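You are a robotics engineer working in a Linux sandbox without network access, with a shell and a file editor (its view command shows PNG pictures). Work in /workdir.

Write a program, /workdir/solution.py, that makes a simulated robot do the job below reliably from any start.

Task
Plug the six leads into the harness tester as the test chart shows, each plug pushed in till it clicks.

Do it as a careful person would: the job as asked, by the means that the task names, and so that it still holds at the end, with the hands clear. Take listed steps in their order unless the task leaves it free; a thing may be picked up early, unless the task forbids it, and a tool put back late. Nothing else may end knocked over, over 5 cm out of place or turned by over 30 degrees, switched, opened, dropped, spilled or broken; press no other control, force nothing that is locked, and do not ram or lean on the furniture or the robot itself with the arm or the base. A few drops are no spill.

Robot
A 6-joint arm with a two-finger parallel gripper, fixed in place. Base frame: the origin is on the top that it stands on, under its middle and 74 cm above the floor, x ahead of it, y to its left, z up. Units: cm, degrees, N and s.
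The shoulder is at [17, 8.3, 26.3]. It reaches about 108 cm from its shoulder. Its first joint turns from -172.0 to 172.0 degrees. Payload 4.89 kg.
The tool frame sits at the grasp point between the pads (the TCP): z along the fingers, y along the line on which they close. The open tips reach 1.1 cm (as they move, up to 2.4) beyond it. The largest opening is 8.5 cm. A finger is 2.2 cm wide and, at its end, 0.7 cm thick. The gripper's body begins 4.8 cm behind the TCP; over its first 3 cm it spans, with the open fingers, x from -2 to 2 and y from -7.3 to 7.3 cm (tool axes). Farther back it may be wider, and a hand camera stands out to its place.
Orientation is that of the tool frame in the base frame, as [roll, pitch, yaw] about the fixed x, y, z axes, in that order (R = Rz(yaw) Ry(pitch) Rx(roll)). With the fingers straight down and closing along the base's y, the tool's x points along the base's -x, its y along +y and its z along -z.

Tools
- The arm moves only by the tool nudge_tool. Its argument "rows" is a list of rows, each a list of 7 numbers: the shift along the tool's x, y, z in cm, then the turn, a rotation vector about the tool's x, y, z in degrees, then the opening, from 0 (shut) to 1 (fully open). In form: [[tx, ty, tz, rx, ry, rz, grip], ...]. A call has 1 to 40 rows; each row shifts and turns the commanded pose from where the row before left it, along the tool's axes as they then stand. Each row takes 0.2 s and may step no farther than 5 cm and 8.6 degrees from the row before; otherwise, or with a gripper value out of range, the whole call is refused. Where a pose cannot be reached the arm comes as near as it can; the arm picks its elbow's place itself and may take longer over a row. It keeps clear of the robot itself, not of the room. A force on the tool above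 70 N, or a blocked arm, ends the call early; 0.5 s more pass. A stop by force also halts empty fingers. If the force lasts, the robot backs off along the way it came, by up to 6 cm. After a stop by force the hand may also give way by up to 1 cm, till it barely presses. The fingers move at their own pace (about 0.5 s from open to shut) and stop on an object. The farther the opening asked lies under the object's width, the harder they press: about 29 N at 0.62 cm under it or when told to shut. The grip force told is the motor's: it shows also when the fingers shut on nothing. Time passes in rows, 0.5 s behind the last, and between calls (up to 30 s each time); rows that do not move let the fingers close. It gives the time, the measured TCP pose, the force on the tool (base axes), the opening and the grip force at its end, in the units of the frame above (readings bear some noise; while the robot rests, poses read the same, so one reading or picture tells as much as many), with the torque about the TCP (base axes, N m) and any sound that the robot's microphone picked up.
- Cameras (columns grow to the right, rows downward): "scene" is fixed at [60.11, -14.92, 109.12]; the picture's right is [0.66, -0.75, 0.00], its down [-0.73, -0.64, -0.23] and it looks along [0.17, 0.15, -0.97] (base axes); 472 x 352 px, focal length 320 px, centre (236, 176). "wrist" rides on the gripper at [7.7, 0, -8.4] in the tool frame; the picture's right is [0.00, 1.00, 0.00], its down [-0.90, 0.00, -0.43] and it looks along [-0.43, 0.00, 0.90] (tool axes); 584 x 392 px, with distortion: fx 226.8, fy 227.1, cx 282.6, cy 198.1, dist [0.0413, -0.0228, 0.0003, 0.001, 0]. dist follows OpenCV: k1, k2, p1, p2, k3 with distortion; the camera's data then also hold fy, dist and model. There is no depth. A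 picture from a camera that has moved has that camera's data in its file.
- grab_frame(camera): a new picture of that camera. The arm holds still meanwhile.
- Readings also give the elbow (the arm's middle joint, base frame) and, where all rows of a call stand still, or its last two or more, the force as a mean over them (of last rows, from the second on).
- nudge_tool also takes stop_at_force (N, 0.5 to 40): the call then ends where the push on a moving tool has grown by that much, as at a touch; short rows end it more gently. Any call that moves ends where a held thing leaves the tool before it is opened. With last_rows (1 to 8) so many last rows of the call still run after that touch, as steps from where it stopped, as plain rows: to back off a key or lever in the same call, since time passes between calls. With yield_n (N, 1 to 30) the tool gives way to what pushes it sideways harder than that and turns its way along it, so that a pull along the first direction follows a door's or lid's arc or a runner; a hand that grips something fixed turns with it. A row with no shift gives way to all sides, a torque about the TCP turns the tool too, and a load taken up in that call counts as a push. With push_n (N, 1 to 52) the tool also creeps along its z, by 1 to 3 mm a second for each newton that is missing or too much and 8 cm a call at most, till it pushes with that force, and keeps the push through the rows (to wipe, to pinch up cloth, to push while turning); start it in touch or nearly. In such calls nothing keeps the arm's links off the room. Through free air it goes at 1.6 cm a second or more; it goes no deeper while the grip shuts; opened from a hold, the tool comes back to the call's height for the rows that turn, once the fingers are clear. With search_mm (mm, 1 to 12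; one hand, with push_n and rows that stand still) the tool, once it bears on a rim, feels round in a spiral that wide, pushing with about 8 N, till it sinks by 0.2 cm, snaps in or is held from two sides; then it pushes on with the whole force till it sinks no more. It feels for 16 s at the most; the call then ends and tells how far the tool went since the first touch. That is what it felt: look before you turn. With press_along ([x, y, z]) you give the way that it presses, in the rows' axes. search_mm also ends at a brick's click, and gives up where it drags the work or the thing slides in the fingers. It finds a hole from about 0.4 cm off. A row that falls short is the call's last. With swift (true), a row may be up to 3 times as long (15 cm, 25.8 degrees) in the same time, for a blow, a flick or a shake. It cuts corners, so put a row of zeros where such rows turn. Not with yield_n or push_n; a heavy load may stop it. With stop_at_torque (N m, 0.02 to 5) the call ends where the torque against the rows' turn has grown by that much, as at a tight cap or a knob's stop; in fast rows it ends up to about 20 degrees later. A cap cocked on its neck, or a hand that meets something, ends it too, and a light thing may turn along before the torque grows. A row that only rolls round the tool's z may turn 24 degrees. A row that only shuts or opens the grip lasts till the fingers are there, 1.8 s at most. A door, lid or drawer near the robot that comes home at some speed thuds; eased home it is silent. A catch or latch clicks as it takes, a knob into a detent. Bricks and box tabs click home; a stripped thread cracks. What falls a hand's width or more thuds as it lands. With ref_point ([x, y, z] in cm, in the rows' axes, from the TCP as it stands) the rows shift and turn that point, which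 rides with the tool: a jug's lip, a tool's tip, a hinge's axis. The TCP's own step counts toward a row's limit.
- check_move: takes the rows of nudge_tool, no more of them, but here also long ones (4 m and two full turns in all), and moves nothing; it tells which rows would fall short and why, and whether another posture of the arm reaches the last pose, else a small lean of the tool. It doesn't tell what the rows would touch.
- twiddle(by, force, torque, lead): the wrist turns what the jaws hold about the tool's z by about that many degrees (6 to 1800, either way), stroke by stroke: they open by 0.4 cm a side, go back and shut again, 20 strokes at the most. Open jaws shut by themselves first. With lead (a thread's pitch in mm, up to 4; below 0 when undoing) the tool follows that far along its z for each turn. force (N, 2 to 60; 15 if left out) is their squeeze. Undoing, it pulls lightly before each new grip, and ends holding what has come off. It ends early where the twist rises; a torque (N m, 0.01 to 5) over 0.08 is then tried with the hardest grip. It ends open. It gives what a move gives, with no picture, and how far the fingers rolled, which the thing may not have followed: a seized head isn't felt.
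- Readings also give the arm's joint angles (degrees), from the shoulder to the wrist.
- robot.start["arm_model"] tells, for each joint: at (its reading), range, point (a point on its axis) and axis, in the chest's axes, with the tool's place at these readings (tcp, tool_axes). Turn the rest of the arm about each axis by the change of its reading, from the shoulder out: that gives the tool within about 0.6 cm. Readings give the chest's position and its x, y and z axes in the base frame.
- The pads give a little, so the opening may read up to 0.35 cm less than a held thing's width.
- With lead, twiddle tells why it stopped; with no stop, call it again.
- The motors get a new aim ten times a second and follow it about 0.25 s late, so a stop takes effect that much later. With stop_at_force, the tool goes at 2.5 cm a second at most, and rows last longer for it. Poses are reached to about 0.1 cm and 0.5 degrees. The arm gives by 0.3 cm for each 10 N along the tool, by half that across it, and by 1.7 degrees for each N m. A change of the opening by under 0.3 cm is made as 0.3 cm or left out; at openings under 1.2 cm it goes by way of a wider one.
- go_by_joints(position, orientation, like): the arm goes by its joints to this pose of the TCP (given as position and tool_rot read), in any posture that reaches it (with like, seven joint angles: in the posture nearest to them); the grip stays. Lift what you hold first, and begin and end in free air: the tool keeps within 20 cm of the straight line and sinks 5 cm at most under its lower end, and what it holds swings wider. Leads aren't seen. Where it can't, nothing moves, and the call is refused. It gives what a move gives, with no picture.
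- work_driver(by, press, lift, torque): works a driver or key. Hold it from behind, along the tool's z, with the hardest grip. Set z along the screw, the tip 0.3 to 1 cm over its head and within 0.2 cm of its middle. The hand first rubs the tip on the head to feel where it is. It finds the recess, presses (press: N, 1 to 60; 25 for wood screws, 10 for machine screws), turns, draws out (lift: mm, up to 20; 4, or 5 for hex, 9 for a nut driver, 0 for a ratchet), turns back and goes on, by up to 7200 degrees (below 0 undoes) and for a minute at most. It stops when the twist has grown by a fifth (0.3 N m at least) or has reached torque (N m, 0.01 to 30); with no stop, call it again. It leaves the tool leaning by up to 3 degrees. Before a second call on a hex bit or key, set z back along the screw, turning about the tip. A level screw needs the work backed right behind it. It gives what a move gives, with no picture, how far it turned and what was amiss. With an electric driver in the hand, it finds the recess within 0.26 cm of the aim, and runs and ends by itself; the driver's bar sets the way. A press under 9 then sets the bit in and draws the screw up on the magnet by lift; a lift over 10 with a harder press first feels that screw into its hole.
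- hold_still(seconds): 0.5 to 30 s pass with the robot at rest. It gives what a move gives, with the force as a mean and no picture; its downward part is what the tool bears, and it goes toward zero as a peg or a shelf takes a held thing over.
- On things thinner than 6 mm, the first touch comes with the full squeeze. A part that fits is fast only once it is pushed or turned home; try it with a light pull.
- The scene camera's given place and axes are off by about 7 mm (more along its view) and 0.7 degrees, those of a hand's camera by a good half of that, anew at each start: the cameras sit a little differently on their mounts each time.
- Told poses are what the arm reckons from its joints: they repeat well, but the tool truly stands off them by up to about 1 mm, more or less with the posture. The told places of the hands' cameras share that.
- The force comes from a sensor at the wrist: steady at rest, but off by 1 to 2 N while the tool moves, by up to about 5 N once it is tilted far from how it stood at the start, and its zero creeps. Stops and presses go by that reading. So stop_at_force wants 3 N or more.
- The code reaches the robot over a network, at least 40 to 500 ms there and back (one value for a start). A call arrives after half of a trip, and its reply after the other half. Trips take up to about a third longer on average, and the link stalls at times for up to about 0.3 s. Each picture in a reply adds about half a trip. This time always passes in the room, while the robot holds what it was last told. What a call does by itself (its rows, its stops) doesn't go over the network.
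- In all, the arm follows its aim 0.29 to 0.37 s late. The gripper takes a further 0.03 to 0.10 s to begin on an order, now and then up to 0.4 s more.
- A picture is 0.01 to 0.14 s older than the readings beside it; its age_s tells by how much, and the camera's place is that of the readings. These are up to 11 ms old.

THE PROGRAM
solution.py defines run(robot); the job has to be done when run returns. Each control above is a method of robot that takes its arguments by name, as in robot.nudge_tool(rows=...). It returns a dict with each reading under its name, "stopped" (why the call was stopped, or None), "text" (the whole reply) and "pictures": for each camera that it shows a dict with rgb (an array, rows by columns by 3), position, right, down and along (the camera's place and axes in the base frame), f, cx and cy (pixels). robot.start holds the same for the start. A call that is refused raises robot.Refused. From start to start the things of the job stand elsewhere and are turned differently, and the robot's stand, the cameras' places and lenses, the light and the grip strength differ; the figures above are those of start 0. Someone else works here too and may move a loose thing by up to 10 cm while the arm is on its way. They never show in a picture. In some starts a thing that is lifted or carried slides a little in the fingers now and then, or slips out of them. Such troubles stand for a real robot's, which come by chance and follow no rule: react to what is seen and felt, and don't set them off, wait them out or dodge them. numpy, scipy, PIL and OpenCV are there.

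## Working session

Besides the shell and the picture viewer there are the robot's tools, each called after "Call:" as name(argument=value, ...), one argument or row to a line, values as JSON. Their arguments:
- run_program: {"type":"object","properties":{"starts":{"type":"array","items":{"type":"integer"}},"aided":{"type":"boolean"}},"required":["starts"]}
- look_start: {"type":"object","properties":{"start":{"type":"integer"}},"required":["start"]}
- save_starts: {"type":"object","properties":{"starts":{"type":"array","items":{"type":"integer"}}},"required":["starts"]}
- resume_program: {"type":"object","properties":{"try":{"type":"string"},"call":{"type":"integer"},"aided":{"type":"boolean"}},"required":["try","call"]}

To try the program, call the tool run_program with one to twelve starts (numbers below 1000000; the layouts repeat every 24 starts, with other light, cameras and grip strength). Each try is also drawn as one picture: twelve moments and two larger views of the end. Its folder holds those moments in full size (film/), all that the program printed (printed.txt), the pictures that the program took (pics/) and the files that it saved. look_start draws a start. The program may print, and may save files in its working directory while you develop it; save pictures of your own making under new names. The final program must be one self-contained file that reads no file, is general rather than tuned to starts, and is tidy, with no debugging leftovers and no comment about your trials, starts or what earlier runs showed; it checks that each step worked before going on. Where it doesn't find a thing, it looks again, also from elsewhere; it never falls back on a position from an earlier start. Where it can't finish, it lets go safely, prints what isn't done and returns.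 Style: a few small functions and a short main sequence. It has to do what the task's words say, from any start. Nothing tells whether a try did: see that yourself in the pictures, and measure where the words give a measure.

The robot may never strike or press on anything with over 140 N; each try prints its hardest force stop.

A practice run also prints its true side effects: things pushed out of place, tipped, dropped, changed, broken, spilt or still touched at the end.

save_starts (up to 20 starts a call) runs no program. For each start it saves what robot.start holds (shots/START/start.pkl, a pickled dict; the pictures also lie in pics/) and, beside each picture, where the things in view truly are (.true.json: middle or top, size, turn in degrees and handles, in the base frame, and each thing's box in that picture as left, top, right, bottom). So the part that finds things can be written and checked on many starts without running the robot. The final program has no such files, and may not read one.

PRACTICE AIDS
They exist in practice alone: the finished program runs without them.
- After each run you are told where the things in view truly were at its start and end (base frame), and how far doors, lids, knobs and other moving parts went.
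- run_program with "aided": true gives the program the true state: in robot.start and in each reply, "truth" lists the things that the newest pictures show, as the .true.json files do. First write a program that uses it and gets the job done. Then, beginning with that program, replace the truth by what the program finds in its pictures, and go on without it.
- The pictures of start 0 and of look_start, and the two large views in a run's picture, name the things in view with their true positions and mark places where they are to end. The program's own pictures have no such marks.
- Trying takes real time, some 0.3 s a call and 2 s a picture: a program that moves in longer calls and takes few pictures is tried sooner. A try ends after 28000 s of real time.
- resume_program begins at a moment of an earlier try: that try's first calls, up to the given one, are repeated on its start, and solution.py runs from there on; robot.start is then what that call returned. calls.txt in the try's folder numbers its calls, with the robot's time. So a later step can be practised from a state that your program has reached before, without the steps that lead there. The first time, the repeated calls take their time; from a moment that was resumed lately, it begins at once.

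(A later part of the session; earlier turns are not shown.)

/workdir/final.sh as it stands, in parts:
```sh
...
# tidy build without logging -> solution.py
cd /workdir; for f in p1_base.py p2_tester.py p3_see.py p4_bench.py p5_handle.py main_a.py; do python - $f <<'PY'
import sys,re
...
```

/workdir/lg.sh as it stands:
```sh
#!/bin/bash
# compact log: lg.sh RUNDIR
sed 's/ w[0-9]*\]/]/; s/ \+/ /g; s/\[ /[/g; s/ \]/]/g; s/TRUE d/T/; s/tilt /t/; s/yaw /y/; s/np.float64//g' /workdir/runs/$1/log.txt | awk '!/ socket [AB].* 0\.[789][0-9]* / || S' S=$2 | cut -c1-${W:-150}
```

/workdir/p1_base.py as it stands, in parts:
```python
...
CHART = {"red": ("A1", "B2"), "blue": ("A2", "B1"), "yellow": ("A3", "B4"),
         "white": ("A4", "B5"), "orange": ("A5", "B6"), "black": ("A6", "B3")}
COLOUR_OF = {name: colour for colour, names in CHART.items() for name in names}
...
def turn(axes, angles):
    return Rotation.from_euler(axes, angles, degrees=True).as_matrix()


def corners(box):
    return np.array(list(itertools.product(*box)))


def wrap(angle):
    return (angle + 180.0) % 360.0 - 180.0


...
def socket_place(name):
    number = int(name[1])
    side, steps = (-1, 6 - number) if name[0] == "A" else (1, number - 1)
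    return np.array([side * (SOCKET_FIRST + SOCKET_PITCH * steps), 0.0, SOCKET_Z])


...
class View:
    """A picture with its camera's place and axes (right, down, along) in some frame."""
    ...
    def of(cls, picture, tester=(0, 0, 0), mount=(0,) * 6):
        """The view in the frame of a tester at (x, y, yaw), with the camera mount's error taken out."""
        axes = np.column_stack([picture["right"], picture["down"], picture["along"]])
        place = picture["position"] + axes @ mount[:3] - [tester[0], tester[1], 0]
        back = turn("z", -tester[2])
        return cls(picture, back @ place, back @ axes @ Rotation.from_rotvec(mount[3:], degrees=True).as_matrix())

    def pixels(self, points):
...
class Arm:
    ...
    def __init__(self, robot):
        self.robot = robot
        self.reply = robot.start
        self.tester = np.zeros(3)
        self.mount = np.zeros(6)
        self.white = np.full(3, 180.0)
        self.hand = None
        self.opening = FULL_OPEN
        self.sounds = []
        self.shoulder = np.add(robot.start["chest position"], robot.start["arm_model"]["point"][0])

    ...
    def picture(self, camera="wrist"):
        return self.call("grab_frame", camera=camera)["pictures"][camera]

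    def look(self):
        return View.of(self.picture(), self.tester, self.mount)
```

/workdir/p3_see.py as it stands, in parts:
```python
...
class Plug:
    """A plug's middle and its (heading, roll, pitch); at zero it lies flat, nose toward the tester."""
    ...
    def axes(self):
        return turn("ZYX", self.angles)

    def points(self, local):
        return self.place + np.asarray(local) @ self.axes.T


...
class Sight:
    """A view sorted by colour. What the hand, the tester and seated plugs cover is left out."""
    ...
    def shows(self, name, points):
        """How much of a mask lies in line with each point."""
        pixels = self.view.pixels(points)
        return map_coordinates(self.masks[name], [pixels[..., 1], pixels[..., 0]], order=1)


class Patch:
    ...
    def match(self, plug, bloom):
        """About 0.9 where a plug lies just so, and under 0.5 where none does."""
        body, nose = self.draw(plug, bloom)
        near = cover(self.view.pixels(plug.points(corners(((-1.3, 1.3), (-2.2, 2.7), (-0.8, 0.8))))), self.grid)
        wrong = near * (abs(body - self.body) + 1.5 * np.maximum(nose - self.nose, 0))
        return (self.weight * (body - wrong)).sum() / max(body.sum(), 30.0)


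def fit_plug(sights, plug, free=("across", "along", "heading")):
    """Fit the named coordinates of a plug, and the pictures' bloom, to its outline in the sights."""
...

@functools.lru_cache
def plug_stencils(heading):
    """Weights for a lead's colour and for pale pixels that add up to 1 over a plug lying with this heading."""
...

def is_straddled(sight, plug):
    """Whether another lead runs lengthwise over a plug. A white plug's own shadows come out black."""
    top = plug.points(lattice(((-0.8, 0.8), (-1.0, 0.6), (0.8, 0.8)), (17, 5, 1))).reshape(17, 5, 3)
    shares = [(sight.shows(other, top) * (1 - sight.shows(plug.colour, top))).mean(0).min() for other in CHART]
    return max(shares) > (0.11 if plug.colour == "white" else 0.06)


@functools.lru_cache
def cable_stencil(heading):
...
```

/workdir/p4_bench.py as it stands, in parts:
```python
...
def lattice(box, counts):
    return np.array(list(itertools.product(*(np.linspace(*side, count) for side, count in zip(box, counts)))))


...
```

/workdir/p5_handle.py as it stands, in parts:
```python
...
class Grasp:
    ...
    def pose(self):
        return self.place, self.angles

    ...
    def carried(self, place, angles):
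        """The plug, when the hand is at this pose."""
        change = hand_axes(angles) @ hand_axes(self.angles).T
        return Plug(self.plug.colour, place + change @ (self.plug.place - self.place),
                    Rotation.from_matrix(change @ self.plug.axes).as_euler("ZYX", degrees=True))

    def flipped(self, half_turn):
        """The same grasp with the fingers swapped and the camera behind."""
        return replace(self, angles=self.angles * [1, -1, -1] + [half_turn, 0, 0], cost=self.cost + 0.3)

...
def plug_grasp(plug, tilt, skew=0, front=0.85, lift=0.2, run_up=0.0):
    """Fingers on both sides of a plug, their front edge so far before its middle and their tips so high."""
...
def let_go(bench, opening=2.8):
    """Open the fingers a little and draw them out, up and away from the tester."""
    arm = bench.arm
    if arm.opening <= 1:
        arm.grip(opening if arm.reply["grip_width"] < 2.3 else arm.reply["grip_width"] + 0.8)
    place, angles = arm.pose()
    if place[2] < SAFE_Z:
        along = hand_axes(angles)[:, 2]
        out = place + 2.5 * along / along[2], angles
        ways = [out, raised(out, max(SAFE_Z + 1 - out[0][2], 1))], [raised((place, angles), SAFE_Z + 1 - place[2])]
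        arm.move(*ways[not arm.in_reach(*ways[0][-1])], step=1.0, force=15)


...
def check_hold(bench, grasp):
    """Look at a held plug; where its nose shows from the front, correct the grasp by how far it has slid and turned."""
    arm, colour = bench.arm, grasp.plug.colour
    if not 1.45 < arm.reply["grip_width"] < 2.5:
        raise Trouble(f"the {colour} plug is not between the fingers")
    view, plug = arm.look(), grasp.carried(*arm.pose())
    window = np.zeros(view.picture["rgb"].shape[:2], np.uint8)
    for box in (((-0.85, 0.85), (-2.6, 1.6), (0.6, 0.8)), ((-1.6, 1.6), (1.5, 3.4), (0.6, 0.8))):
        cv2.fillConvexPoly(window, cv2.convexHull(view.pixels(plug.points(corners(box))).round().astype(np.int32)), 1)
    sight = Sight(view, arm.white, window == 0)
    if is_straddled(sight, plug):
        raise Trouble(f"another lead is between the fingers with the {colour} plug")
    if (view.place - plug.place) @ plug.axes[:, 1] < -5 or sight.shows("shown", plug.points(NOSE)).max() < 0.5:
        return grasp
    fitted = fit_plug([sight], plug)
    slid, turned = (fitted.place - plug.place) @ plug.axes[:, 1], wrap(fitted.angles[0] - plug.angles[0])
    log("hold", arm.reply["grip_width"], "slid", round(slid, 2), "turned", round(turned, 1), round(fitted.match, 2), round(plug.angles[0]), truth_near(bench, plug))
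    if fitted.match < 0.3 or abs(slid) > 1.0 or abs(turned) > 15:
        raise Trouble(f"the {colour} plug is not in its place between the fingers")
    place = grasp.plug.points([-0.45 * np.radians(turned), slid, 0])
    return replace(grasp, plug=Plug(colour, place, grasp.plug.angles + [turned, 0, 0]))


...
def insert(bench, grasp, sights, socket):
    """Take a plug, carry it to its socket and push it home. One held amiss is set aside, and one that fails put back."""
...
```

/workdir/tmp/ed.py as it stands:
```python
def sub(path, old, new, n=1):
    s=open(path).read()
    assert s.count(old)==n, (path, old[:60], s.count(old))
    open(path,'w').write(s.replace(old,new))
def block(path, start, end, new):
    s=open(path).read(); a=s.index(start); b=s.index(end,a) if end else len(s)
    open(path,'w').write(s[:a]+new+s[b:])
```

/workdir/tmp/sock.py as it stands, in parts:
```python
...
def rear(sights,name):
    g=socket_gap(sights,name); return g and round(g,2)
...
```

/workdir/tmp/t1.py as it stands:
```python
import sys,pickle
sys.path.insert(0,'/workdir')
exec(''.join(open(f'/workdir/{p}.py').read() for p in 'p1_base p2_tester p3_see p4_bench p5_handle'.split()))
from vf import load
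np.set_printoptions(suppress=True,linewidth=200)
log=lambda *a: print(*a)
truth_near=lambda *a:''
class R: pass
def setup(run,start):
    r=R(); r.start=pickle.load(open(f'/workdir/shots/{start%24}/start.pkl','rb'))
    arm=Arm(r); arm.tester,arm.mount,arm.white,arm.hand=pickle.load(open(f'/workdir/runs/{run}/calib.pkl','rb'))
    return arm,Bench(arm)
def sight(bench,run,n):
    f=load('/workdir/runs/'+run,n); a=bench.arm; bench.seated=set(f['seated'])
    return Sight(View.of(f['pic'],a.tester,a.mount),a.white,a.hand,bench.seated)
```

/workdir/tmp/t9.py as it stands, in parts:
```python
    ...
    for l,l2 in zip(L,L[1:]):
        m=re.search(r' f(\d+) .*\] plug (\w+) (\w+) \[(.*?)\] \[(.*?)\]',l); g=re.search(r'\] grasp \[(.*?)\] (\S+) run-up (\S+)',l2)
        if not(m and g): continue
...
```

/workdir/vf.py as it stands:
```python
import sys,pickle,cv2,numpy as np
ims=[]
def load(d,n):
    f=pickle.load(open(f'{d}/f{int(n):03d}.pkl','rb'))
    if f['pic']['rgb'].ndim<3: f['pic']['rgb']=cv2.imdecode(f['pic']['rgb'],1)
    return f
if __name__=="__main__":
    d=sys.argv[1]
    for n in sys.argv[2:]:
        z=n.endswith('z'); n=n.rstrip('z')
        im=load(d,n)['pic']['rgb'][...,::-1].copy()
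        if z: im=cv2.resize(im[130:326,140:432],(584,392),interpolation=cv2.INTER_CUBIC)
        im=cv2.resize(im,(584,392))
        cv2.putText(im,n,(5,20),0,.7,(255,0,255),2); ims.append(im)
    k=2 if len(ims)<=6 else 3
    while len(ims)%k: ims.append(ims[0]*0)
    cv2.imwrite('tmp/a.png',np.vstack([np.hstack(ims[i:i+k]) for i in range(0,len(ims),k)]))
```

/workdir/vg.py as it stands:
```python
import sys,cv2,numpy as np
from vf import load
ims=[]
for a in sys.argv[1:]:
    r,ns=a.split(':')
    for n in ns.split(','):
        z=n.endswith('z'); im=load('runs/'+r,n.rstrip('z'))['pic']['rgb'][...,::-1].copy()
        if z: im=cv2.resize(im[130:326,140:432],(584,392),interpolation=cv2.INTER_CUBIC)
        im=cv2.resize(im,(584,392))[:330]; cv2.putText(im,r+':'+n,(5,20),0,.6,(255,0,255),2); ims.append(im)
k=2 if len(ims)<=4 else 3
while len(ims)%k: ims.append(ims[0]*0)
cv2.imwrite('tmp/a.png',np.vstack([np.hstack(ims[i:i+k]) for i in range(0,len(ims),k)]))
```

View /workdir/tmp/a.png

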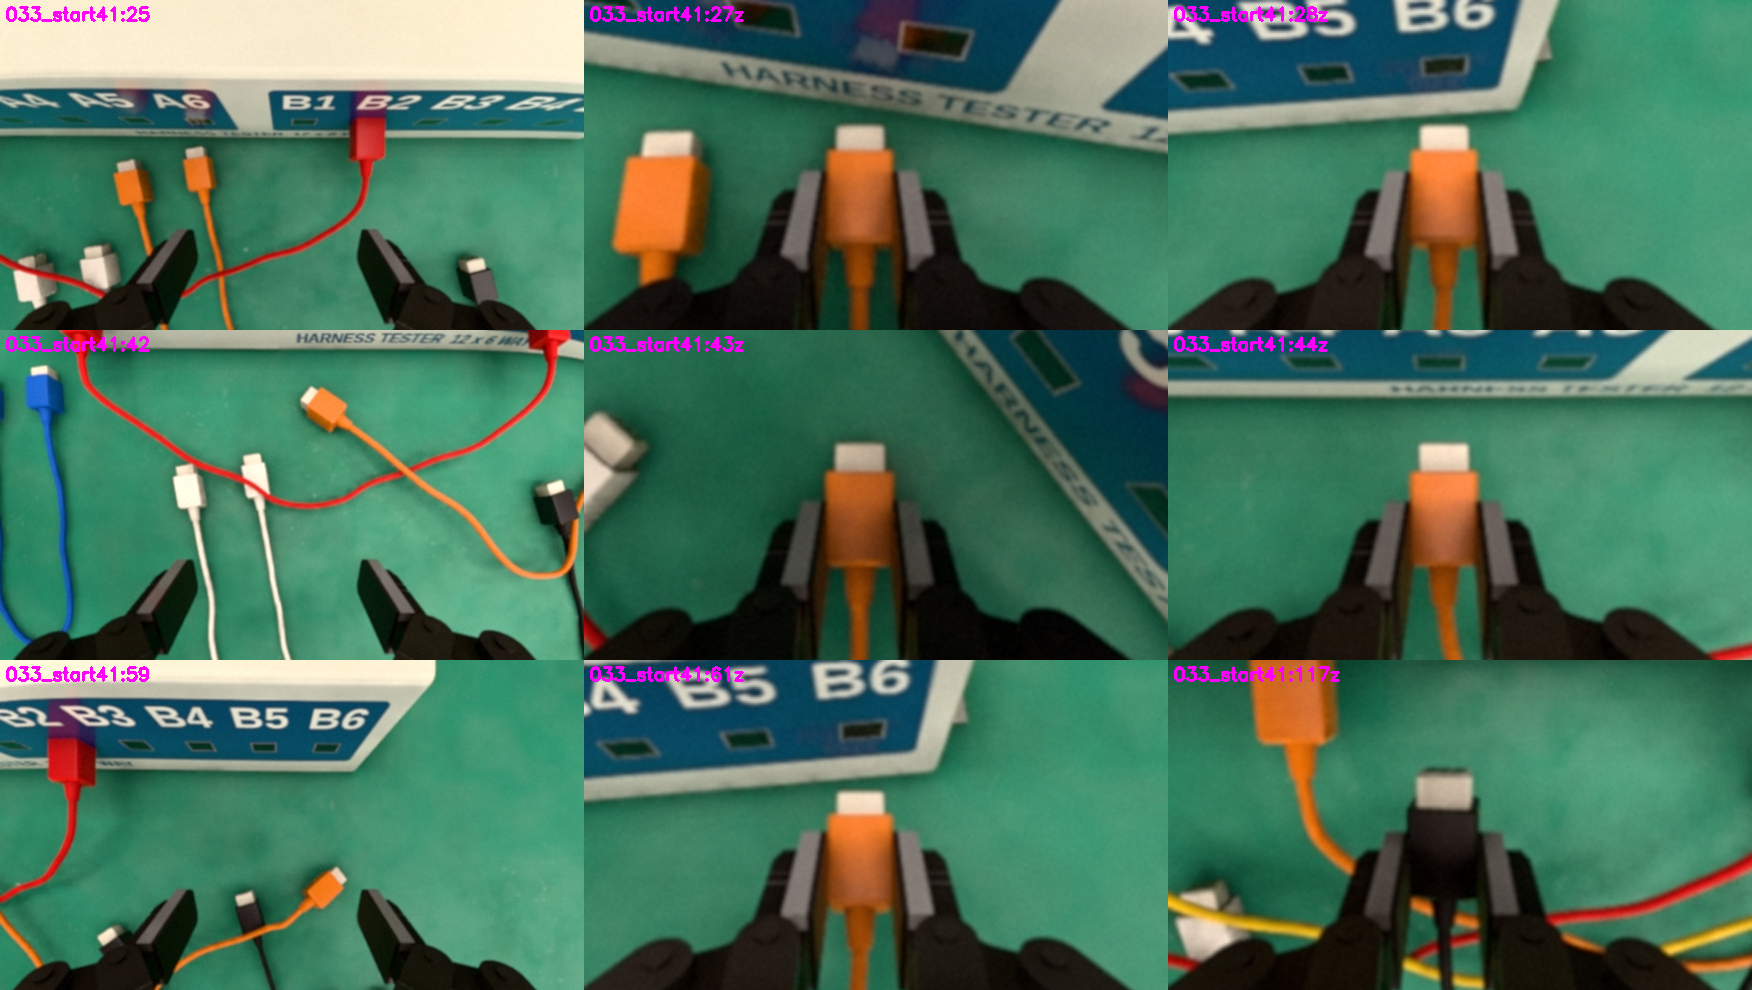

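```bash
cd /workdir && W=150 ./lg.sh 033_start41 1 | grep ' push ' | sed 's/\[c[0-9]* \(f[0-9]*\) t[0-9]*\] push//; s/ True//' | awk 'NR<=32' | paste - - ; cat > tmp/cal.py <<'E'
import sys,pickle,glob,numpy as np
sys.path.insert(0,'/workdir')
from vf import load
np.set_printoptions(suppress=True,linewidth=200)
for d in sorted(glob.glob('/workdir/runs/'+sys.argv[1]+'_start*')):
    t,m,w,h=pickle.load(open(d+'/calib.pkl','rb'))
    n=len(glob.glob(d+'/f*.pkl'))
    c,s=np.cos(np.radians(t[2])),np.sin(np.radians(t[2])); R=np.array([[c,s,0],[-s,c,0],[0,0,1]])
    P={}
    for k in range(n-6,n+1):
        for x in load(d,k)['truth'] or []:
            if 'plug' in x['name']:
                p=R@(np.array(x['centre'])-[t[0],t[1],0])
                if abs(p[1]+1.45)<.4 and abs(p[2]-4.65)<.4:
                    xs=np.r_[-3.5-4.2*np.arange(6),3.5+4.2*np.arange(6)]; x0=xs[abs(xs-p[0]).argmin()]
                    P[x0]=p-[x0,0,0]
    A=np.array(list(P.values())); X=np.array(list(P))
    if len(A)>2: print(d[-7:],t.round(1),'dx',A[:,0].mean().round(2),'y',np.polyfit(X,A[:,1],1)[::-1].round(3),'z',A[:,2].mean().round(2),len(A))
E
python tmp/cal.py 033
```

```text
 A1 (0, 0, 0) [-0.13 0.84 -0.08] 1.87 ['snap'] [-0. 0. 0.]	 B2 (0, 0, 0) [-0.14 0.82 -0.12] 1.87 ['snap'] [-0. 0. 0.]
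 B6 (0, 0, 0) [0.13 -0.01 -0.05] 1.87 [] [-5.1 -0.5 0.]	 B6 (0, 0, 0) [-0.15 0.01 -0.1] 1.87 [] [-5.1 -0.5 0.]
 B6 (0, 0, 0) [-0.12 0.04 -0.11] 1.91 [] [-5.1 -0.5 0.]	 B6 (0, 0, 0) [0.23 -0.01 -0.18] 1.87 [] [-5.1 -0.5 0.]
 B6 (0, 0, 0) [0.01 -0.08 0.15] 1.91 [] [-5.1 -0.5 0.]	 B6 (0, 0, 0) [0.05 -0.01 -0.05] 1.87 [] [-2. -4.2 0.]
 B6 (0, 0, 0) [0.01 -0.04 -0.59] 1.91 [] [-5.1 -0.5 0.]	 B6 (0, 0, 0) [-0.01 -0.06 0.51] 1.91 [] [-5.1 -0.5 0.]
 B6 (0, 0, 0) [-0.13 0.11 -0.09] 1.91 [] [-0. -8. 0.]	 B6 (0, 0, 0) [0.02 0.32 0.02] 1.91 [] [-3.6 -4.4 0.]
 A5 (0, 0, 0) [0. -0.07 -0.05] 1.87 [] [-0. 0. 0.]	 A5 (0, 0, 0) [0.02 -0.09 -0.3] 1.87 [] [-0. 0. 0.]
 A5 (0, 0, 0) [-0.1 0.01 0.09] 1.87 [] [-0. 0. 0.]	 A5 (0, 0, 0) [0. -0.03 -0.17] 1.87 [] [-0. 0. 0.]
 A5 (0, 0, 0) [0.13 -0.07 0.26] 1.87 [] [-0. 0. 0.]	 A5 (0, 0, 0) [0. -0.02 -0.1] 1.87 [] [-0. -4. 0.]
 A5 (0, 0, 0) [0.01 -0.03 -0.08] 1.87 [] [-0. 4. 0.]	 A5 (0, 0, 0) [0.04 -0.03 -0.55] 1.87 [] [-0. 0. 0.]
 A5 (0, 0, 0) [-0. -0.06 0.5] 1.87 [] [-0. 0. 0.]	 A5 (0, 0, 0) [-0.01 -0.01 -0.15] 1.91 [] [-0. -8. 0.]
 A5 (0, 0, 0) [-0.01 0.01 0.04] 1.87 [] [-0. 8. 0.]	 B6 (0, 0, 0) [0.07 0.14 -0.11] 1.87 [] [-5.2 -0.5 0.]
 B6 (0, 0, 0) [0.08 0.36 0.] 1.91 [] [-5.2 -0.5 0.]	 B6 (0, 0, 0) [0.02 1.23 0.56] 1.91 [] False [-5.2 -0.5 0.]
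 B6 (0, 0, 0) [0.03 0.41 -0.05] 1.87 [] [-5.2 -0.5 0.]	 B6 (0, 0, 0) [0.14 0.92 0.14] 1.87 [] [-5.2 -0.5 0.]
 B6 (0, 0, 0) [-0.03 1.2 0.02] 1.87 [] False [-5.2 -0.5 0.]	 B6 (0, 0, 0) [-0.04 1.01 0.05] 1.91 [] [-4. -0.4 0.]
 A5 (0, 0, 0) [-0.1 0.05 0.02] 1.91 [] [-0. 0. 0.]	 A5 (0, 0, 0) [0.11 -0.01 -0.36] 1.87 [] [-0. 0. 0.]
start25 [76.  19.6  0. ] dx 0.05 y [-1.506  0.001] z 4.59 12
start26 [76.  19.7 -0. ] dx -0.01 y [-1.561  0.   ] z 4.6 10
start29 [76.1 19.6  0. ] dx -0.07 y [-1.55 -0.  ] z 4.6 11
start30 [76.2 19.4  0. ] dx -0.15 y [-1.342 -0.   ] z 4.59 12
start32 [ 45.5 -23.7 135.1] dx -0.1 y [-1.393 -0.   ] z 4.6 9
start34 [76.  19.5  0.1] dx -0.01 y [-1.457 -0.002] z 4.61 12
start36 [76.  19.5 -0. ] dx -0.0 y [-1.414  0.   ] z 4.59 10
start38 [10.3 45.9 90. ] dx 0.08 y [-1.415  0.   ] z 4.6 12
start39 [76.1 19.6 -0. ] dx -0.09 y [-1.501  0.002] z 4.57 11
start41 [76.2 19.6 -0.1] dx -0.17 y [-1.453  0.001] z 4.6 12
start42 [75.9 19.6  0. ] dx 0.09 y [-1.461 -0.001] z 4.59 12
start47 [76.  19.4  0. ] dx -0.03 y [-1.324 -0.001] z 4.58 11
```

```bash
cd /workdir && cat vf.py | head -20; cat > tmp/across.py <<'E'
exec(open('/workdir/tmp/t1.py').read())
import glob,re,os
from multiprocessing import Pool
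def job(d):
    run=os.path.basename(d); st=int(run.split('start')[1]); arm,b=setup(run,st)
    L=open(d+'/log.txt').read().split('\n'); out=[]
    for i,l in enumerate(L):
        m=re.match(r'\[c\d+ f(\d+).*\] push (\w\d) \(0, 0, 0\) \[\s*(\S+)\s+(\S+)\s+(\S+)\s*\].*snap',l)
        if not m or ' hold ' not in L[i-1]: continue
        f=load(d,m[1]); arm.reply=f['reply']; place,angles=arm.pose()
        if abs(angles[0])>8: continue
        view=View.of(f['pic'],arm.tester,arm.mount); colour=COLOUR_OF[m[2]]
        g=plug_grasp(Plug(colour,np.zeros(3),np.zeros(3)),angles[2]); plug=g.carried(place,angles)
        window = np.zeros(view.picture["rgb"].shape[:2], np.uint8)
        for box in (((-0.85, 0.85), (-2.6, 1.6), (0.6, 0.8)), ((-1.6, 1.6), (1.5, 3.4), (0.6, 0.8))):
            cv2.fillConvexPoly(window, cv2.convexHull(view.pixels(plug.points(corners(box))).round().astype(np.int32)), 1)
        fit=fit_plug([Sight(view,arm.white,window==0)],plug)
        n=(fit.points([0,1.8,0])-plug.points([0,1.8,0]))@plug.axes
        out.append((float(m[3]),float(m[4]),float(m[5]),n[0],fit.match,socket_place(m[2])[0]))
    return run,np.array(out)
with Pool(4) as p: res=p.map(job,sorted(glob.glob('/workdir/runs/03[013]_start*')))
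pickle.dump(res,open('/workdir/tmp/across.pkl','wb'))
for run,a in res:
    if len(a): print(run[2:],len(a),'x',a[:,0].mean().round(2),a[:,0].std().round(2),'y',a[:,1].mean().round(2),'z',a[:,2].mean().round(2),a[:,2].std().round(2),'across',np.median(a[:,3]).round(2),a[:,3].std().round(2))
E
nproc; time python tmp/across.py
```

```text
import sys,pickle,cv2,numpy as np
ims=[]
def load(d,n):
    f=pickle.load(open(f'{d}/f{int(n):03d}.pkl','rb'))
    if f['pic']['rgb'].ndim<3: f['pic']['rgb']=cv2.imdecode(f['pic']['rgb'],1)
    return f
if __name__=="__main__":
    d=sys.argv[1]
    for n in sys.argv[2:]:
        z=n.endswith('z'); n=n.rstrip('z')
        im=load(d,n)['pic']['rgb'][...,::-1].copy()
        if z: im=cv2.resize(im[130:326,140:432],(584,392),interpolation=cv2.INTER_CUBIC)
        im=cv2.resize(im,(584,392))
        cv2.putText(im,n,(5,20),0,.7,(255,0,255),2); ims.append(im)
    k=2 if len(ims)<=6 else 3
    while len(ims)%k: ims.append(ims[0]*0)
    cv2.imwrite('tmp/a.png',np.vstack([np.hstack(ims[i:i+k]) for i in range(0,len(ims),k)]))
2multiprocessing.pool.RemoteTraceback: 
"""
Traceback (most recent call last):
  File "/workdir/tmp/across.py", line 10, in job
    f=load(d,m[1]); arm.reply=f['reply']; place,angles=arm.pose()
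                                                       ~~~~~~~~^^
  File "<string>", line 152, in pose
KeyError: 'joint angles'
"""

The above exception was the direct cause of the following exception:

Traceback (most recent call last):
  File "/workdir/tmp/across.py", line 21, in <module>
    with Pool(4) as p: res=p.map(job,sorted(glob.glob('/workdir/runs/03[013]_start*')))
                           ~~~~~^^^^^^^^^^^^^^^^^^^^^^^^^^^^^^^^^^^^^^^^^^^^^^^^^^^^^^^
KeyError: 'joint angles'

real	0m7.750s
user	0m12.866s
sys	0m1.717s
```

```bash
cd /workdir && sed -i "s/arm.reply=f\['reply'\];/arm.reply={'joint angles':[arm.tester[2]-90,0],**f['reply']};/; s/Pool(4)/Pool(2)/" tmp/across.py && time python tmp/across.py
```

```text
0_start0 11 x -0.06 0.03 y 0.83 z -0.07 0.03 across 0.05 0.02
0_start1 9 x -0.13 0.02 y 0.84 z -0.12 0.05 across 0.09 0.02
0_start10 12 x -0.09 0.03 y 0.85 z -0.07 0.05 across 0.03 0.04
0_start11 9 x 0.11 0.02 y 0.83 z -0.07 0.04 across -0.11 0.03
0_start2 9 x -0.06 0.04 y 0.84 z -0.07 0.03 across 0.06 0.02
0_start3 10 x -0.06 0.01 y 0.81 z -0.08 0.05 across 0.05 0.02
0_start4 9 x 0.07 0.03 y 0.82 z -0.08 0.05 across -0.09 0.01
0_start5 12 x 0.1 0.03 y 0.83 z -0.06 0.05 across -0.12 0.05
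0_start6 9 x 0.04 0.03 y 0.83 z -0.08 0.05 across -0.02 0.02
0_start7 11 x -0.09 0.04 y 0.84 z -0.08 0.04 across 0.07 0.02
0_start8 10 x -0.14 0.01 y 0.82 z -0.04 0.04 across 0.08 0.04
0_start9 11 x -0.11 0.03 y 0.83 z -0.07 0.05 across 0.1 0.02
1_start12 8 x 0.01 0.01 y 0.83 z -0.06 0.05 across -0.03 0.02
1_start13 11 x -0.01 0.03 y 0.85 z -0.07 0.05 across -0.01 0.02
1_start14 12 x -0.0 0.01 y 0.85 z -0.09 0.05 across -0.06 0.02
1_start15 12 x 0.09 0.04 y 0.85 z -0.05 0.04 across -0.11 0.03
1_start16 10 x 0.0 0.04 y 0.89 z -0.01 0.04 across -0.02 0.02
1_start17 10 x 0.05 0.02 y 0.83 z -0.08 0.05 across -0.11 0.01
1_start18 10 x 0.06 0.03 y 0.91 z -0.05 0.04 across -0.05 0.02
1_start19 11 x 0.03 0.02 y 0.83 z -0.05 0.05 across -0.05 0.02
1_start20 12 x -0.11 0.05 y 0.84 z -0.04 0.07 across 0.07 0.03
1_start21 11 x -0.08 0.02 y 0.83 z -0.06 0.06 across 0.02 0.03
1_start22 10 x -0.1 0.01 y 0.88 z -0.08 0.04 across 0.12 0.02
1_start23 10 x -0.11 0.02 y 0.84 z -0.07 0.02 across 0.09 0.04
3_start25 12 x 0.03 0.02 y 0.84 z -0.07 0.05 across -0.06 0.02
3_start26 11 x 0.0 0.02 y 0.81 z -0.08 0.05 across 0.01 0.05
3_start29 12 x -0.06 0.03 y 0.82 z -0.06 0.06 across 0.07 0.03
3_start30 10 x -0.13 0.03 y 0.85 z -0.09 0.04 across 0.13 0.01
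3_start32 8 x -0.08 0.01 y 0.8 z -0.08 0.04 across 0.06 0.03
3_start34 13 x 0.03 0.03 y 0.82 z -0.08 0.05 across -0.06 0.03
3_start36 12 x 0.06 0.03 y 0.87 z -0.04 0.04 across -0.09 0.03
3_start38 12 x 0.1 0.01 y 0.85 z -0.04 0.06 across -0.12 0.03
3_start39 9 x -0.12 0.04 y 0.83 z -0.09 0.07 across 0.13 0.03
3_start41 8 x -0.15 0.01 y 0.81 z -0.06 0.03 across 0.11 0.03
3_start42 10 x 0.09 0.02 y 0.85 z -0.1 0.05 across -0.11 0.02
3_start47 9 x -0.05 0.01 y 0.84 z -0.07 0.05 across 0.03 0.03
real	0m32.112s
user	0m51.881s
sys	0m5.125s
```

```bash
cd /workdir && ls -t tmp/*.py | head -12
cat > tmp/strad.py <<'E'
exec(open('/workdir/tmp/t1.py').read())
import glob,re,os
from multiprocessing import Pool
def job(d):
    run=os.path.basename(d); st=int(run.split('start')[1]); arm,b=setup(run,st)
    L=open(d+'/log.txt').read().split('\n'); out=[]; colour=None; pa=None; seen=set()
    for i,l in enumerate(L):
        m=re.search(r'\] plug (\w+) \w\d \[.*?\] \[(.*?)\]',l)
        if m: colour=m[1]; pa=np.array(m[2].split(),float); first=True
        m=re.search(r'\] grasp \[(.*?)\]',l)
        if m: ga=np.array(m[1].split(),float)
        m=re.match(r'\[c\d+ f(\d+).*\] (hold|TROUBLE another|out )',l)
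        if not m or m[1] in seen: continue
        seen.add(m[1])
        f=load(d,m[1])
        if f['reply']['grip_width']>3: continue
        arm.reply={'joint angles':[arm.tester[2]-90+ga[0],0],**f['reply']}; place,angles=arm.pose()
        view=View.of(f['pic'],arm.tester,arm.mount)
        flip=abs(wrap(ga[0]-pa[0]))>90
        tilt=(-ga[2] if flip else ga[2])-pa[2]
        g=plug_grasp(Plug(colour,np.zeros(3),np.zeros(3)),tilt)
        if flip: g=g.flipped(180)
        plug=g.carried(place,angles)
        window = np.zeros(view.picture["rgb"].shape[:2], np.uint8)
        for box in (((-0.85, 0.85), (-2.6, 1.6), (0.6, 0.8)), ((-1.6, 1.6), (1.5, 3.4), (0.6, 0.8))):
            cv2.fillConvexPoly(window, cv2.convexHull(view.pixels(plug.points(corners(box))).round().astype(np.int32)), 1)
        s=Sight(view,arm.white,window==0)
        top = plug.points(lattice(((-0.8, 0.8), (-1.0, 1.0), (0.8, 0.8)), (17, 6, 1))).reshape(17, 6, 3)
        sh=np.array([(s.shows(o, top) * (1 - s.shows(colour, top))).mean(0) for o in CHART])
        pop=any('pop' in x for x in L[i:i+7] if ' plug ' not in x)
        out.append((run,m[1],colour,m[2],flip,pop,sh))
    return out
with Pool(2) as p: res=sum(p.map(job,sorted(glob.glob('/workdir/runs/03[013]_start*'))),[])
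pickle.dump(res,open('/workdir/tmp/strad.pkl','wb')); print(len(res))
for run,n,c,k,flip,pop,sh in res:
    th=0.11 if c=='white' else 0.06
    cnt=(sh>th).sum(1); j=cnt.argmax()
    if cnt[j]>=2: print(run.replace('_start','/')+':'+n,c,list(CHART)[j],k[:4],'F' if flip else '','POP' if pop else '',(sh[j]*100).round().astype(int))
E
python tmp/strad.py
```

```text
tmp/across.py
tmp/cal.py
tmp/t2.py
tmp/ed.py
tmp/t5.py
tmp/t3.py
tmp/mont.py
tmp/t4.py
tmp/t9.py
tmp/t10.py
tmp/lay.py
tmp/t1.py
962
030/0:71 white black hold   [38 14 28  4  0  0]
030/0:72 white black hold   [31 23 16  3  0  0]
030/0:76 white black hold   [32 30 16  1  0  0]
030/0:77 white black hold   [15 23 18  6  1  0]
030/1:65 orange red hold   [ 0 39 19  0  0  0]
030/1:242 white black hold   [34 31 15  8  4  0]
030/1:246 white black hold   [37 21  9  2  0  0]
030/1:247 white black hold   [22 19  9  4  1  0]
030/10:70 white black hold   [52 46 33 15  1  0]
030/10:71 white black hold   [ 20 100  39   2   0   0]
030/10:104 blue red hold  POP [27 14  2  0  0  0]
030/10:105 blue red hold   [35 37 23 10  0  0]
030/10:220 red black hold   [22 32 14  7  0  0]
030/10:307 red black hold   [16 35  0  0  0  0]
030/10:308 red black hold   [ 7 18  0  0  0  0]
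030/11:27 white black hold   [22 12  8  5  2  0]
030/11:32 white black hold   [48 43 30  9  1  0]
030/11:33 white black hold   [53 46 23  8  2  0]
030/2:49 orange black hold   [54 54 21  0  0  0]
030/2:50 orange black hold   [ 9  9 13  0  0  0]
030/2:76 white black hold   [24 78 67 31  1  0]
030/2:77 white black hold   [19 26 62 33  6  0]
030/2:81 white black hold   [100 100  83  19   0   0]
030/2:82 white black hold   [11 13  6  2  0  0]
030/3:14 red orange hold   [24 25  0  0  0  0]
030/3:15 red black hold   [ 7 12  0  0  0  0]
030/3:56 black orange hold   [  0   0   0   0 100  80]
030/3:90 white black hold   [25 14  3  0  0  0]
030/3:94 white black hold   [18 12  5  1  0  0]
030/4:14 red black hold   [58 49 15  0  0  0]
030/4:15 red black hold   [35 38 15  0  0  0]
030/4:71 white black hold   [24 15  6  5  7  7]
030/4:79 white black hold   [22 37 19  2  0 12]
030/4:80 white black hold   [10 18 12  4  2 16]
030/4:84 white black hold   [40 36 26  4  0  0]
030/4:85 white black hold   [13 14  7  4  0  0]
030/5:14 red white hold   [ 0  0  0 73 78 52]
030/5:73 white black hold   [36 29 19  9  3  0]
030/5:78 white black hold   [36 58  1  0  0  0]
030/6:147 white black hold   [43 48 26 13  4  0]
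030/6:148 white black hold   [29 29 13  2  0  0]
030/6:212 black yellow hold   [35 37 38 40 40 35]
030/6:225 black yellow hold   [35 38 38 39 39 40]
030/7:40 white black hold   [66 48 23  6  1  0]
030/7:41 white black hold   [92 98 63 24  1  0]
030/8:138 white black hold   [14 21 15  5  1  0]
030/8:205 black red hold   [30 33 33 35 35 31]
030/9:50 red black hold   [11 34  0  0  0  0]
030/9:51 red black hold   [ 9 24  0  0  0  0]
030/9:55 red black hold   [17 16 14 16 13 13]
030/9:56 red black hold   [23 21 21 23 16  2]
030/9:99 white black hold   [23 38 26  5  1  0]
030/9:100 white black hold   [22 39 15  9  3  0]
030/9:104 white black hold   [43 41 13  5  0  0]
030/9:105 white black hold   [22 17  9  6  2  0]
031/12:34 red black hold   [16 22  0  0  0  0]
031/12:35 red black hold   [10  6  0  0  0  0]
031/12:86 black orange hold   [27 28 29 27 21 17]
031/12:87 black orange hold   [29 32 33 40 22  0]
031/12:95 white black hold   [18 12  1  0  0  0]
031/13:61 white black hold   [100  91   6   3   1   0]
031/13:62 white black hold   [48 20  1  0  0  0]
031/13:66 white black hold   [67 50 33 10  5  2]
031/13:67 white black hold   [37 29 14  3  0  0]
031/14:66 white black hold   [59 33  8  3  0  0]
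031/14:67 white black hold   [17 13  5  4  0  0]
031/14:71 white black hold   [53 27 18  2  1  0]
031/14:72 white black hold   [26 26 12  3  0  0]
031/15:59 orange red hold  POP [24 23 24 25 24 24]
031/15:83 orange black hold   [34 10  0  0  0  0]
031/15:84 orange yellow hold   [7 8 0 0 0 0]
031/15:234 yellow orange hold  POP [24 19 16 12  9  7]
031/15:235 yellow orange hold   [23 30 31 31 36 22]
031/16:58 white black hold   [30 45 70 64  0  0]
031/16:77 white black hold   [41 52 48 24  1  0]
031/16:78 white black hold   [13 30 20  5  0  0]
031/17:166 white black hold   [38 35 31  6  0  0]
031/19:58 yellow black hold   [18 34  0  0  0  0]
031/19:59 yellow black hold   [17  8  0  0  0  0]
031/19:63 yellow black hold   [20 26  0  0  0  0]
031/19:88 white black hold   [21 24 21  7  0  0]
031/19:89 white black hold   [57 82 61 27  0  0]
031/20:46 orange black hold   [10  6  0  0  0  0]
031/20:66 white black hold   [36 28 21  3  0  0]
031/20:67 white black hold   [30 27 14  3  0  0]
031/20:71 white black hold   [65 47 22  2  0  0]
031/21:20 orange black hold   [11 19  0  0  0  0]
031/21:27 white black hold   [45 19 10  2  0  0]
031/21:32 white black hold   [89 65 29  6  0  0]
031/21:33 white black hold   [31 22  7  3  0  0]
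031/21:40 red black hold   [36 11  0  0  0  0]
031/21:41 red black hold   [ 7 26  0  0  0  0]
031/22:74 white black hold   [41 19  3  1  0  4]
031/22:82 white black hold   [76 43  4  3  2  1]
031/22:83 white black hold   [29 22  5  2  0  0]
031/22:88 white black hold   [20 14  8  4  0  0]
031/23:58 white black hold   [83 92  7  4  0  0]
031/23:59 white black hold   [35 71 12  5  1  0]
031/23:84 yellow orange hold   [28 24 23 23 26 23]
031/23:85 yellow orange hold   [33 32 31 26 10  0]
031/23:98 yellow orange hold  POP [26 28 24 23 25 26]
031/23:99 yellow orange hold  POP [27 26 28 30 21 11]
031/23:136 orange white hold   [23 23 26 33 90 63]
031/23:191 orange black hold   [38 33 50 38 26  0]
031/23:211 orange black hold   [68 21 16 13 11  8]
031/23:217 orange black hold   [44 50  0  0  0  0]
033/25:137 red black hold   [11  6  0  0  0  0]
033/25:157 white black hold   [29 33  1  1  0  0]
033/25:158 white black hold   [12 18  0  0  0  0]
033/26:71 white black hold   [27 71 99 48  7  1]
033/26:72 white black hold   [ 33 100 100  53   5   0]
033/26:73 white black hold   [10 20 12  4  0  0]
033/26:77 white black hold   [40 47 41 22  4  0]
033/26:78 white black hold   [30 98 58 15  0  0]
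033/29:56 yellow white hold   [ 0  0  0 71 75  8]
033/29:89 black orange hold   [ 0  0 49 99  0  0]
033/29:107 white black hold   [35 27 11  2  1  0]
033/29:108 white black hold   [14 14  8  4  1  0]
033/29:112 white black hold   [61 51 31  2  0  0]
033/29:119 white black hold   [32 32 25 16  1  0]
033/29:120 white black hold   [21 99 53 11  2  0]
033/30:46 white black hold   [80 26  6  4  1  0]
033/32:23 red black hold   [ 7 29  0  0  0  0]
033/32:124 white black hold   [22 12  6  2  1 10]
033/32:125 white black hold   [28 24 10  5  2  0]
033/32:126 white black hold   [26 21 14  1  0  0]
033/32:130 white yellow TROU   [20 20 20 19 19 20]
033/32:137 white black hold   [39 47 23  4  0  0]
033/32:155 white black hold   [18 18 13  4  0  0]
033/32:186 black white hold   [ 0  0  0 79 80 16]
033/32:187 black white hold   [ 0  0  0  0 81 84]
033/32:188 black white hold   [ 0  0  0  0 74 78]
033/32:205 black red TROU   [34 36 35 35 32 30]
033/34:83 white black hold   [25 24  7  2  0  0]
033/34:115 blue red hold  POP [31 36 17  0  0  0]
033/34:116 blue red hold  POP [27 31 34 11  0  0]
033/34:241 red orange out  F  [ 1 21 23 23 25 28]
033/36:101 white black hold   [25 13  6  2  1  0]
033/39:34 orange black hold   [14 26  0  0  0  0]
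033/39:35 orange black hold   [10 13  0  0  0  0]
033/39:76 black orange TROU   [35 32 34 38 22 10]
033/39:104 black white hold   [ 0  0  0  0 69 79]
033/39:121 white black hold   [27 33 12  7  2  0]
033/39:122 white black hold   [31 20 16  9  5  0]
033/39:126 white black hold   [27 24 16  8  4  0]
033/39:127 white black hold   [53 30 17  8  2  0]
033/39:152 yellow black hold   [ 9 15 18  7  0  0]
033/41:37 orange black hold   [20  7  0  0  0  0]
033/41:99 yellow yellow out  F  [11  8  4  0  0 15]
033/41:187 white black hold   [15 33 26  7  0  0]
033/42:35 white black hold   [48 39  5  5  4  0]
033/42:36 white black hold   [15 22  4  3  2  0]
033/42:40 white black hold   [95 63 28  2  0  0]
033/42:61 blue black hold   [6 6 7 5 0 0]
033/47:60 white black hold   [60 48  5  1  0  0]
033/47:81 yellow black hold   [25  9  0  0  0  0]
```

```bash
cd /workdir && python vg.py 033_start39:49,59,64,69,74,80,85,97,102; W=150 ./lg.sh 033_start39 1 | awk '/ f(70|86|98) /' | grep -v ' push \| socket \| out ' | cut -c1-150
```

```text
[c237 f70 t525] plug black B3 [13.88 -11.59 0.8] [5.4 0. 0.] 0.75 0.9 
[c242 f70 t538] grasp [5.4 0. 22.] 2.75 run-up 6 0.9 0.0 True
[c242 f70 t538] TROUBLE the black plug is not between the fingers
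[c293 f86 t635] plug black B3 [5.44 -16.63 0.8] [-3.8 0. 0.] 0.74 0.85 
[c297 f86 t643] ['heard: pop']
[c298 f86 t648] grasp [-3.8 0. 22.] 2.75 run-up 6 0.85 0.0 True
[c298 f86 t648] TROUBLE the black plug is not between the fingers
[c325 f98 t682] plug black B3 [5.08 -20.33 0.8] [-32.4 0. 0.] 0.72 1.41 
[c330 f98 t698] grasp [-32.4 0. 40.] 2.75 run-up 6 1.41 0.0 True
[c330 f98 t698] TROUBLE the black plug is not between the fingers
```

View /workdir/tmp/a.png

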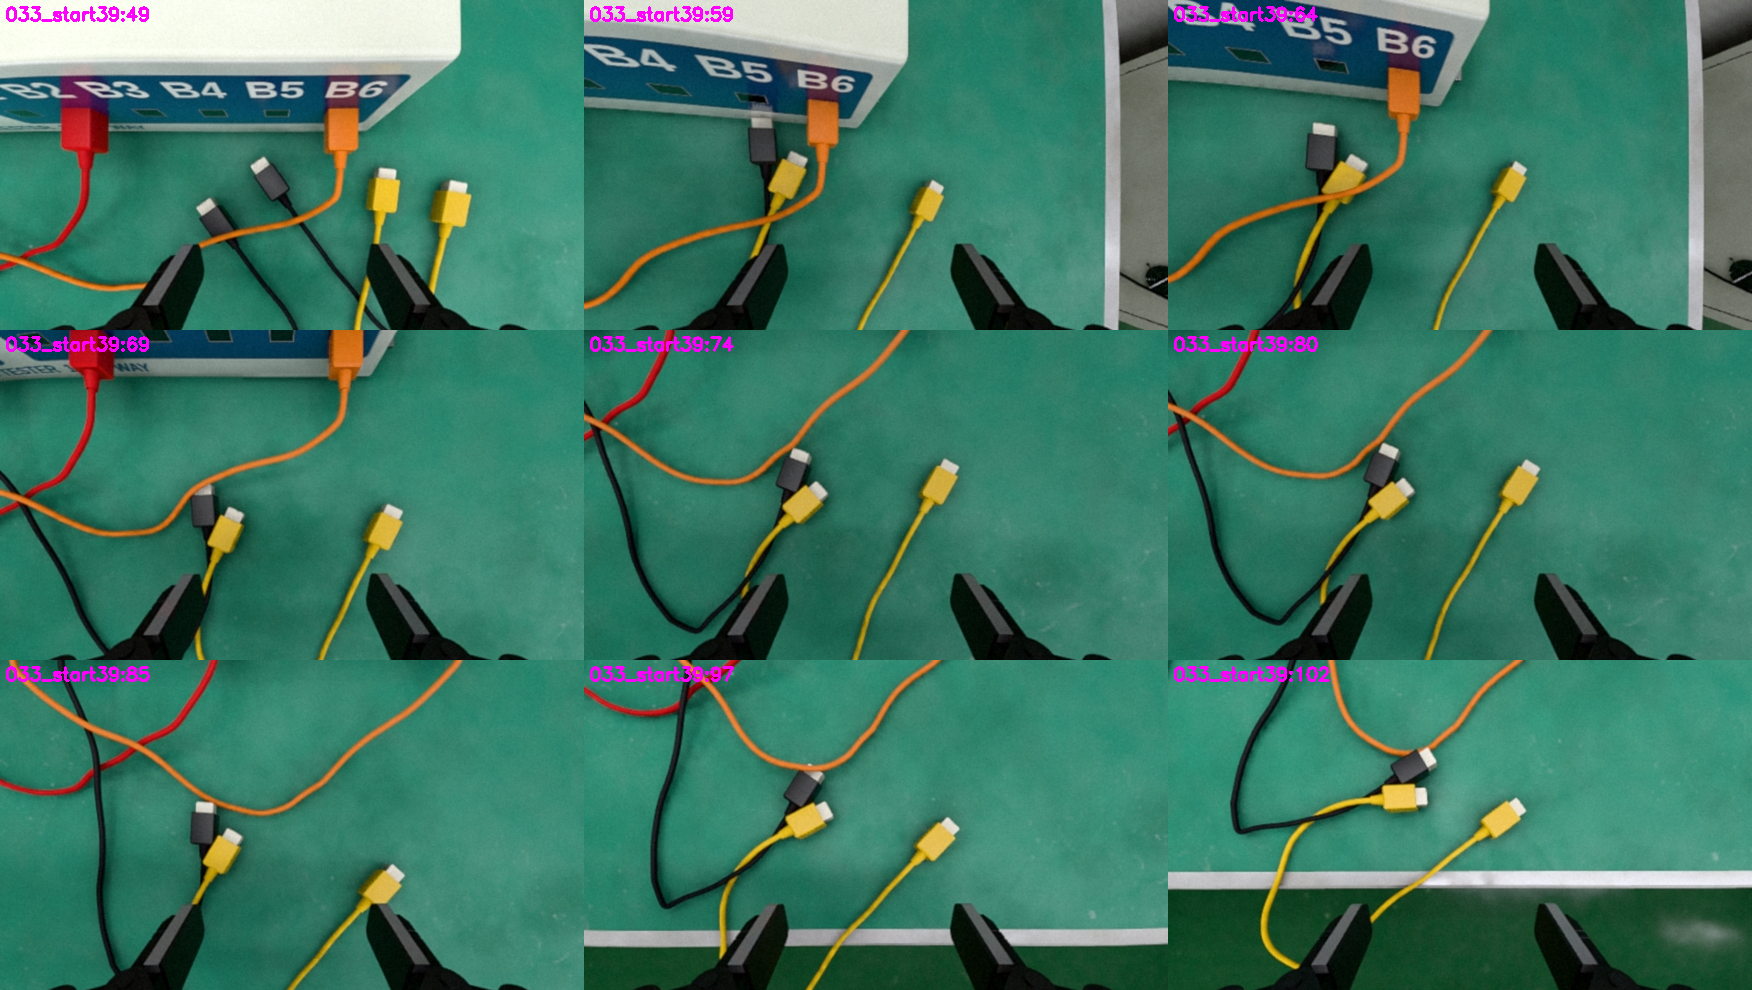

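```bash
cd /workdir && for d in runs/03[013]_start*; do grep -B3 -A1 "heard: pop" $d/log.txt | grep -v ' socket \| out \[' | sed "s/^/${d#runs/} /; s/ t[0-9]* w[0-9]*\]/]/; s/ \+/ /g; s/TRUE.*//" | cut -c1-130 | grep "pop\|grasp\|pull \|TROUBLE" ; done | grep '^033' ; python - <<'E'
import re,glob,collections
C=collections.defaultdict(collections.Counter)
for d in sorted(glob.glob('/workdir/runs/03[13]_start*')):
    L=open(d+'/log.txt').read().split('\n')
    idx=[i for i,l in enumerate(L) if '] plug ' in l]+[len(L)]
    for a,b in zip(idx,idx[1:]):
        blk='\n'.join(L[a:b]); m=re.search(r'grasp \[.*?\] (\S+) run-up (\S+) (\S+)',blk)
        if 'ran into' in blk: C['ran into']['n']+=1; C['ran into']['pop']+='heard: pop' in blk; continue
        if not m: continue
        key=(m[2],'skew' if float(m[1])>3 else '', 'lo' if float(m[3])<.6 else 'mid' if float(m[3])<1 else 'hi')
        C[key]['n']+=1; C[key]['ok']+="'snap'" in blk and 'TROUBLE' not in blk; C[key]['pop']+='heard: pop' in blk
        C[key]['miss']+='not between' in blk or 'its place' in blk; C[key]['strad']+='another lead' in blk
for k in sorted(C,key=str): print(k,dict(+C[k]))
E
```

```text
033_start25 [c213 f77] TROUBLE the fingers ran into something
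033_start25 [c214 f77] ['heard: pop']
033_start34 [c428 f116] ['heard: pop, pop']
033_start36 [c194 f62] TROUBLE the fingers ran into something
033_start36 [c196 f62] ['heard: pop']
033_start39 [c283 f83] pull stopped p[ -2.53 -30.55 3.17] a[-46.6 0.1 5.4] F[-0.5 2.9 1.2] T[ 0.11 -0.08 -0.06] w0.28 []
033_start39 [c297 f86] ['heard: pop']
033_start39 [c298 f86] grasp [-3.8 0. 22. ] 2.75 run-up 6 0.85 0.0 True
033_start47 [c444 f125] pull stopped p[ 12.9 -10.91 6.41] a[-78.5 0.1 5. ] F[ 1.2 1.3 -0.2] T[-0.05 -0.08 -0.01] w0.36 []
033_start47 [c458 f128] ['heard: pop']
033_start47 [c459 f128] grasp [-73. 0. 22.] 2.75 run-up 6 0.89 1.92 True
('-2.3', '', 'hi') {'n': 3, 'ok': 1, 'miss': 2}
('-2.3', '', 'lo') {'n': 22, 'ok': 17, 'pop': 2, 'miss': 4}
('-2.3', '', 'mid') {'n': 5, 'ok': 2, 'pop': 1, 'miss': 2}
('0', '', 'lo') {'n': 238, 'ok': 225, 'pop': 1, 'miss': 2}
('0', '', 'mid') {'n': 7, 'ok': 5, 'pop': 1, 'miss': 1}
('0', 'skew', 'lo') {'n': 19, 'ok': 13, 'miss': 3}
('0', 'skew', 'mid') {'n': 9, 'ok': 1, 'pop': 1, 'miss': 2, 'strad': 1}
('2', '', 'hi') {'n': 2, 'ok': 1, 'miss': 1}
('4', '', 'hi') {'n': 4, 'miss': 2, 'strad': 2}
('4', '', 'lo') {'n': 5, 'ok': 4, 'miss': 1}
('4', '', 'mid') {'n': 4, 'ok': 3}
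('6', '', 'hi') {'n': 3, 'miss': 2}
('6', '', 'lo') {'n': 15, 'ok': 13, 'miss': 1}
('6', '', 'mid') {'n': 16, 'ok': 8, 'pop': 3, 'miss': 5}
ran into {'n': 10, 'pop': 2}
```

```bash
cd /workdir && cat tmp/ed.py && python - <<'E'
exec(open('/workdir/tmp/ed.py').read())
# A: centring
sub('p1_base.py','''        self.mount = np.zeros(6)
''','''        self.mount = np.zeros(6)
        self.mount_sides = []
''')
sub('p1_base.py','''    def look(self):
        return View.of(self.picture(), self.tester, self.mount)
''','''    def look(self):
        return View.of(self.picture(), self.tester, self.mount)

    def centre_camera(self, aside):
        """What is midway between the fingers seems so far to the right: the camera is off by that, and so is the tester."""
        self.mount_sides.append(self.mount[0] - aside)
        change = np.median(self.mount_sides) - self.mount[0]
        self.mount[0] += change
        self.tester[:2] += change * turn("z", self.tester[2])[:2, 0]
''')
sub('p5_handle.py','''    place = grasp.plug.points([-0.45''','''    aside = (fitted.place - plug.place) @ view.axes[:, 0]
    if fitted.match > 0.7 and abs(aside) < 0.3 and abs(turned) < 3:
        arm.centre_camera(aside)
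        log("aside", round(aside, 2), arm.mount[0].round(2))
    place = grasp.plug.points([-0.45''')
# B: straddle
block('p3_see.py','def is_straddled','@functools.lru_cache\ndef cable_stencil','''def is_straddled(sight, plug):
    """Whether another lead runs along over a plug's rear. Shadows there come out black, so black has to run all along."""
    top = plug.points(lattice(((-0.8, 0.8), (-1.0, 0.6), (0.8, 0.8)), (17, 5, 1))).reshape(17, 5, 3)
    shares = {other: (sight.shows(other, top) * (1 - sight.shows(plug.colour, top))).mean(0) for other in CHART}
    return any(shares[other][:5 if other == "black" else 2].min() > 0.1 for other in CHART if other != plug.colour)


''')
E
grep -n "def is_straddled" -A9 p3_see.py | tail -5
```

```text
def sub(path, old, new, n=1):
    s=open(path).read()
    assert s.count(old)==n, (path, old[:60], s.count(old))
    open(path,'w').write(s.replace(old,new))
def block(path, start, end, new):
    s=open(path).read(); a=s.index(start); b=s.index(end,a) if end else len(s)
    open(path,'w').write(s[:a]+new+s[b:])
260-
261-
262-@functools.lru_cache
263-def cable_stencil(heading):
264-    """Weights for a lead's colour that add up to 1 over a piece of cable with this heading."""
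```

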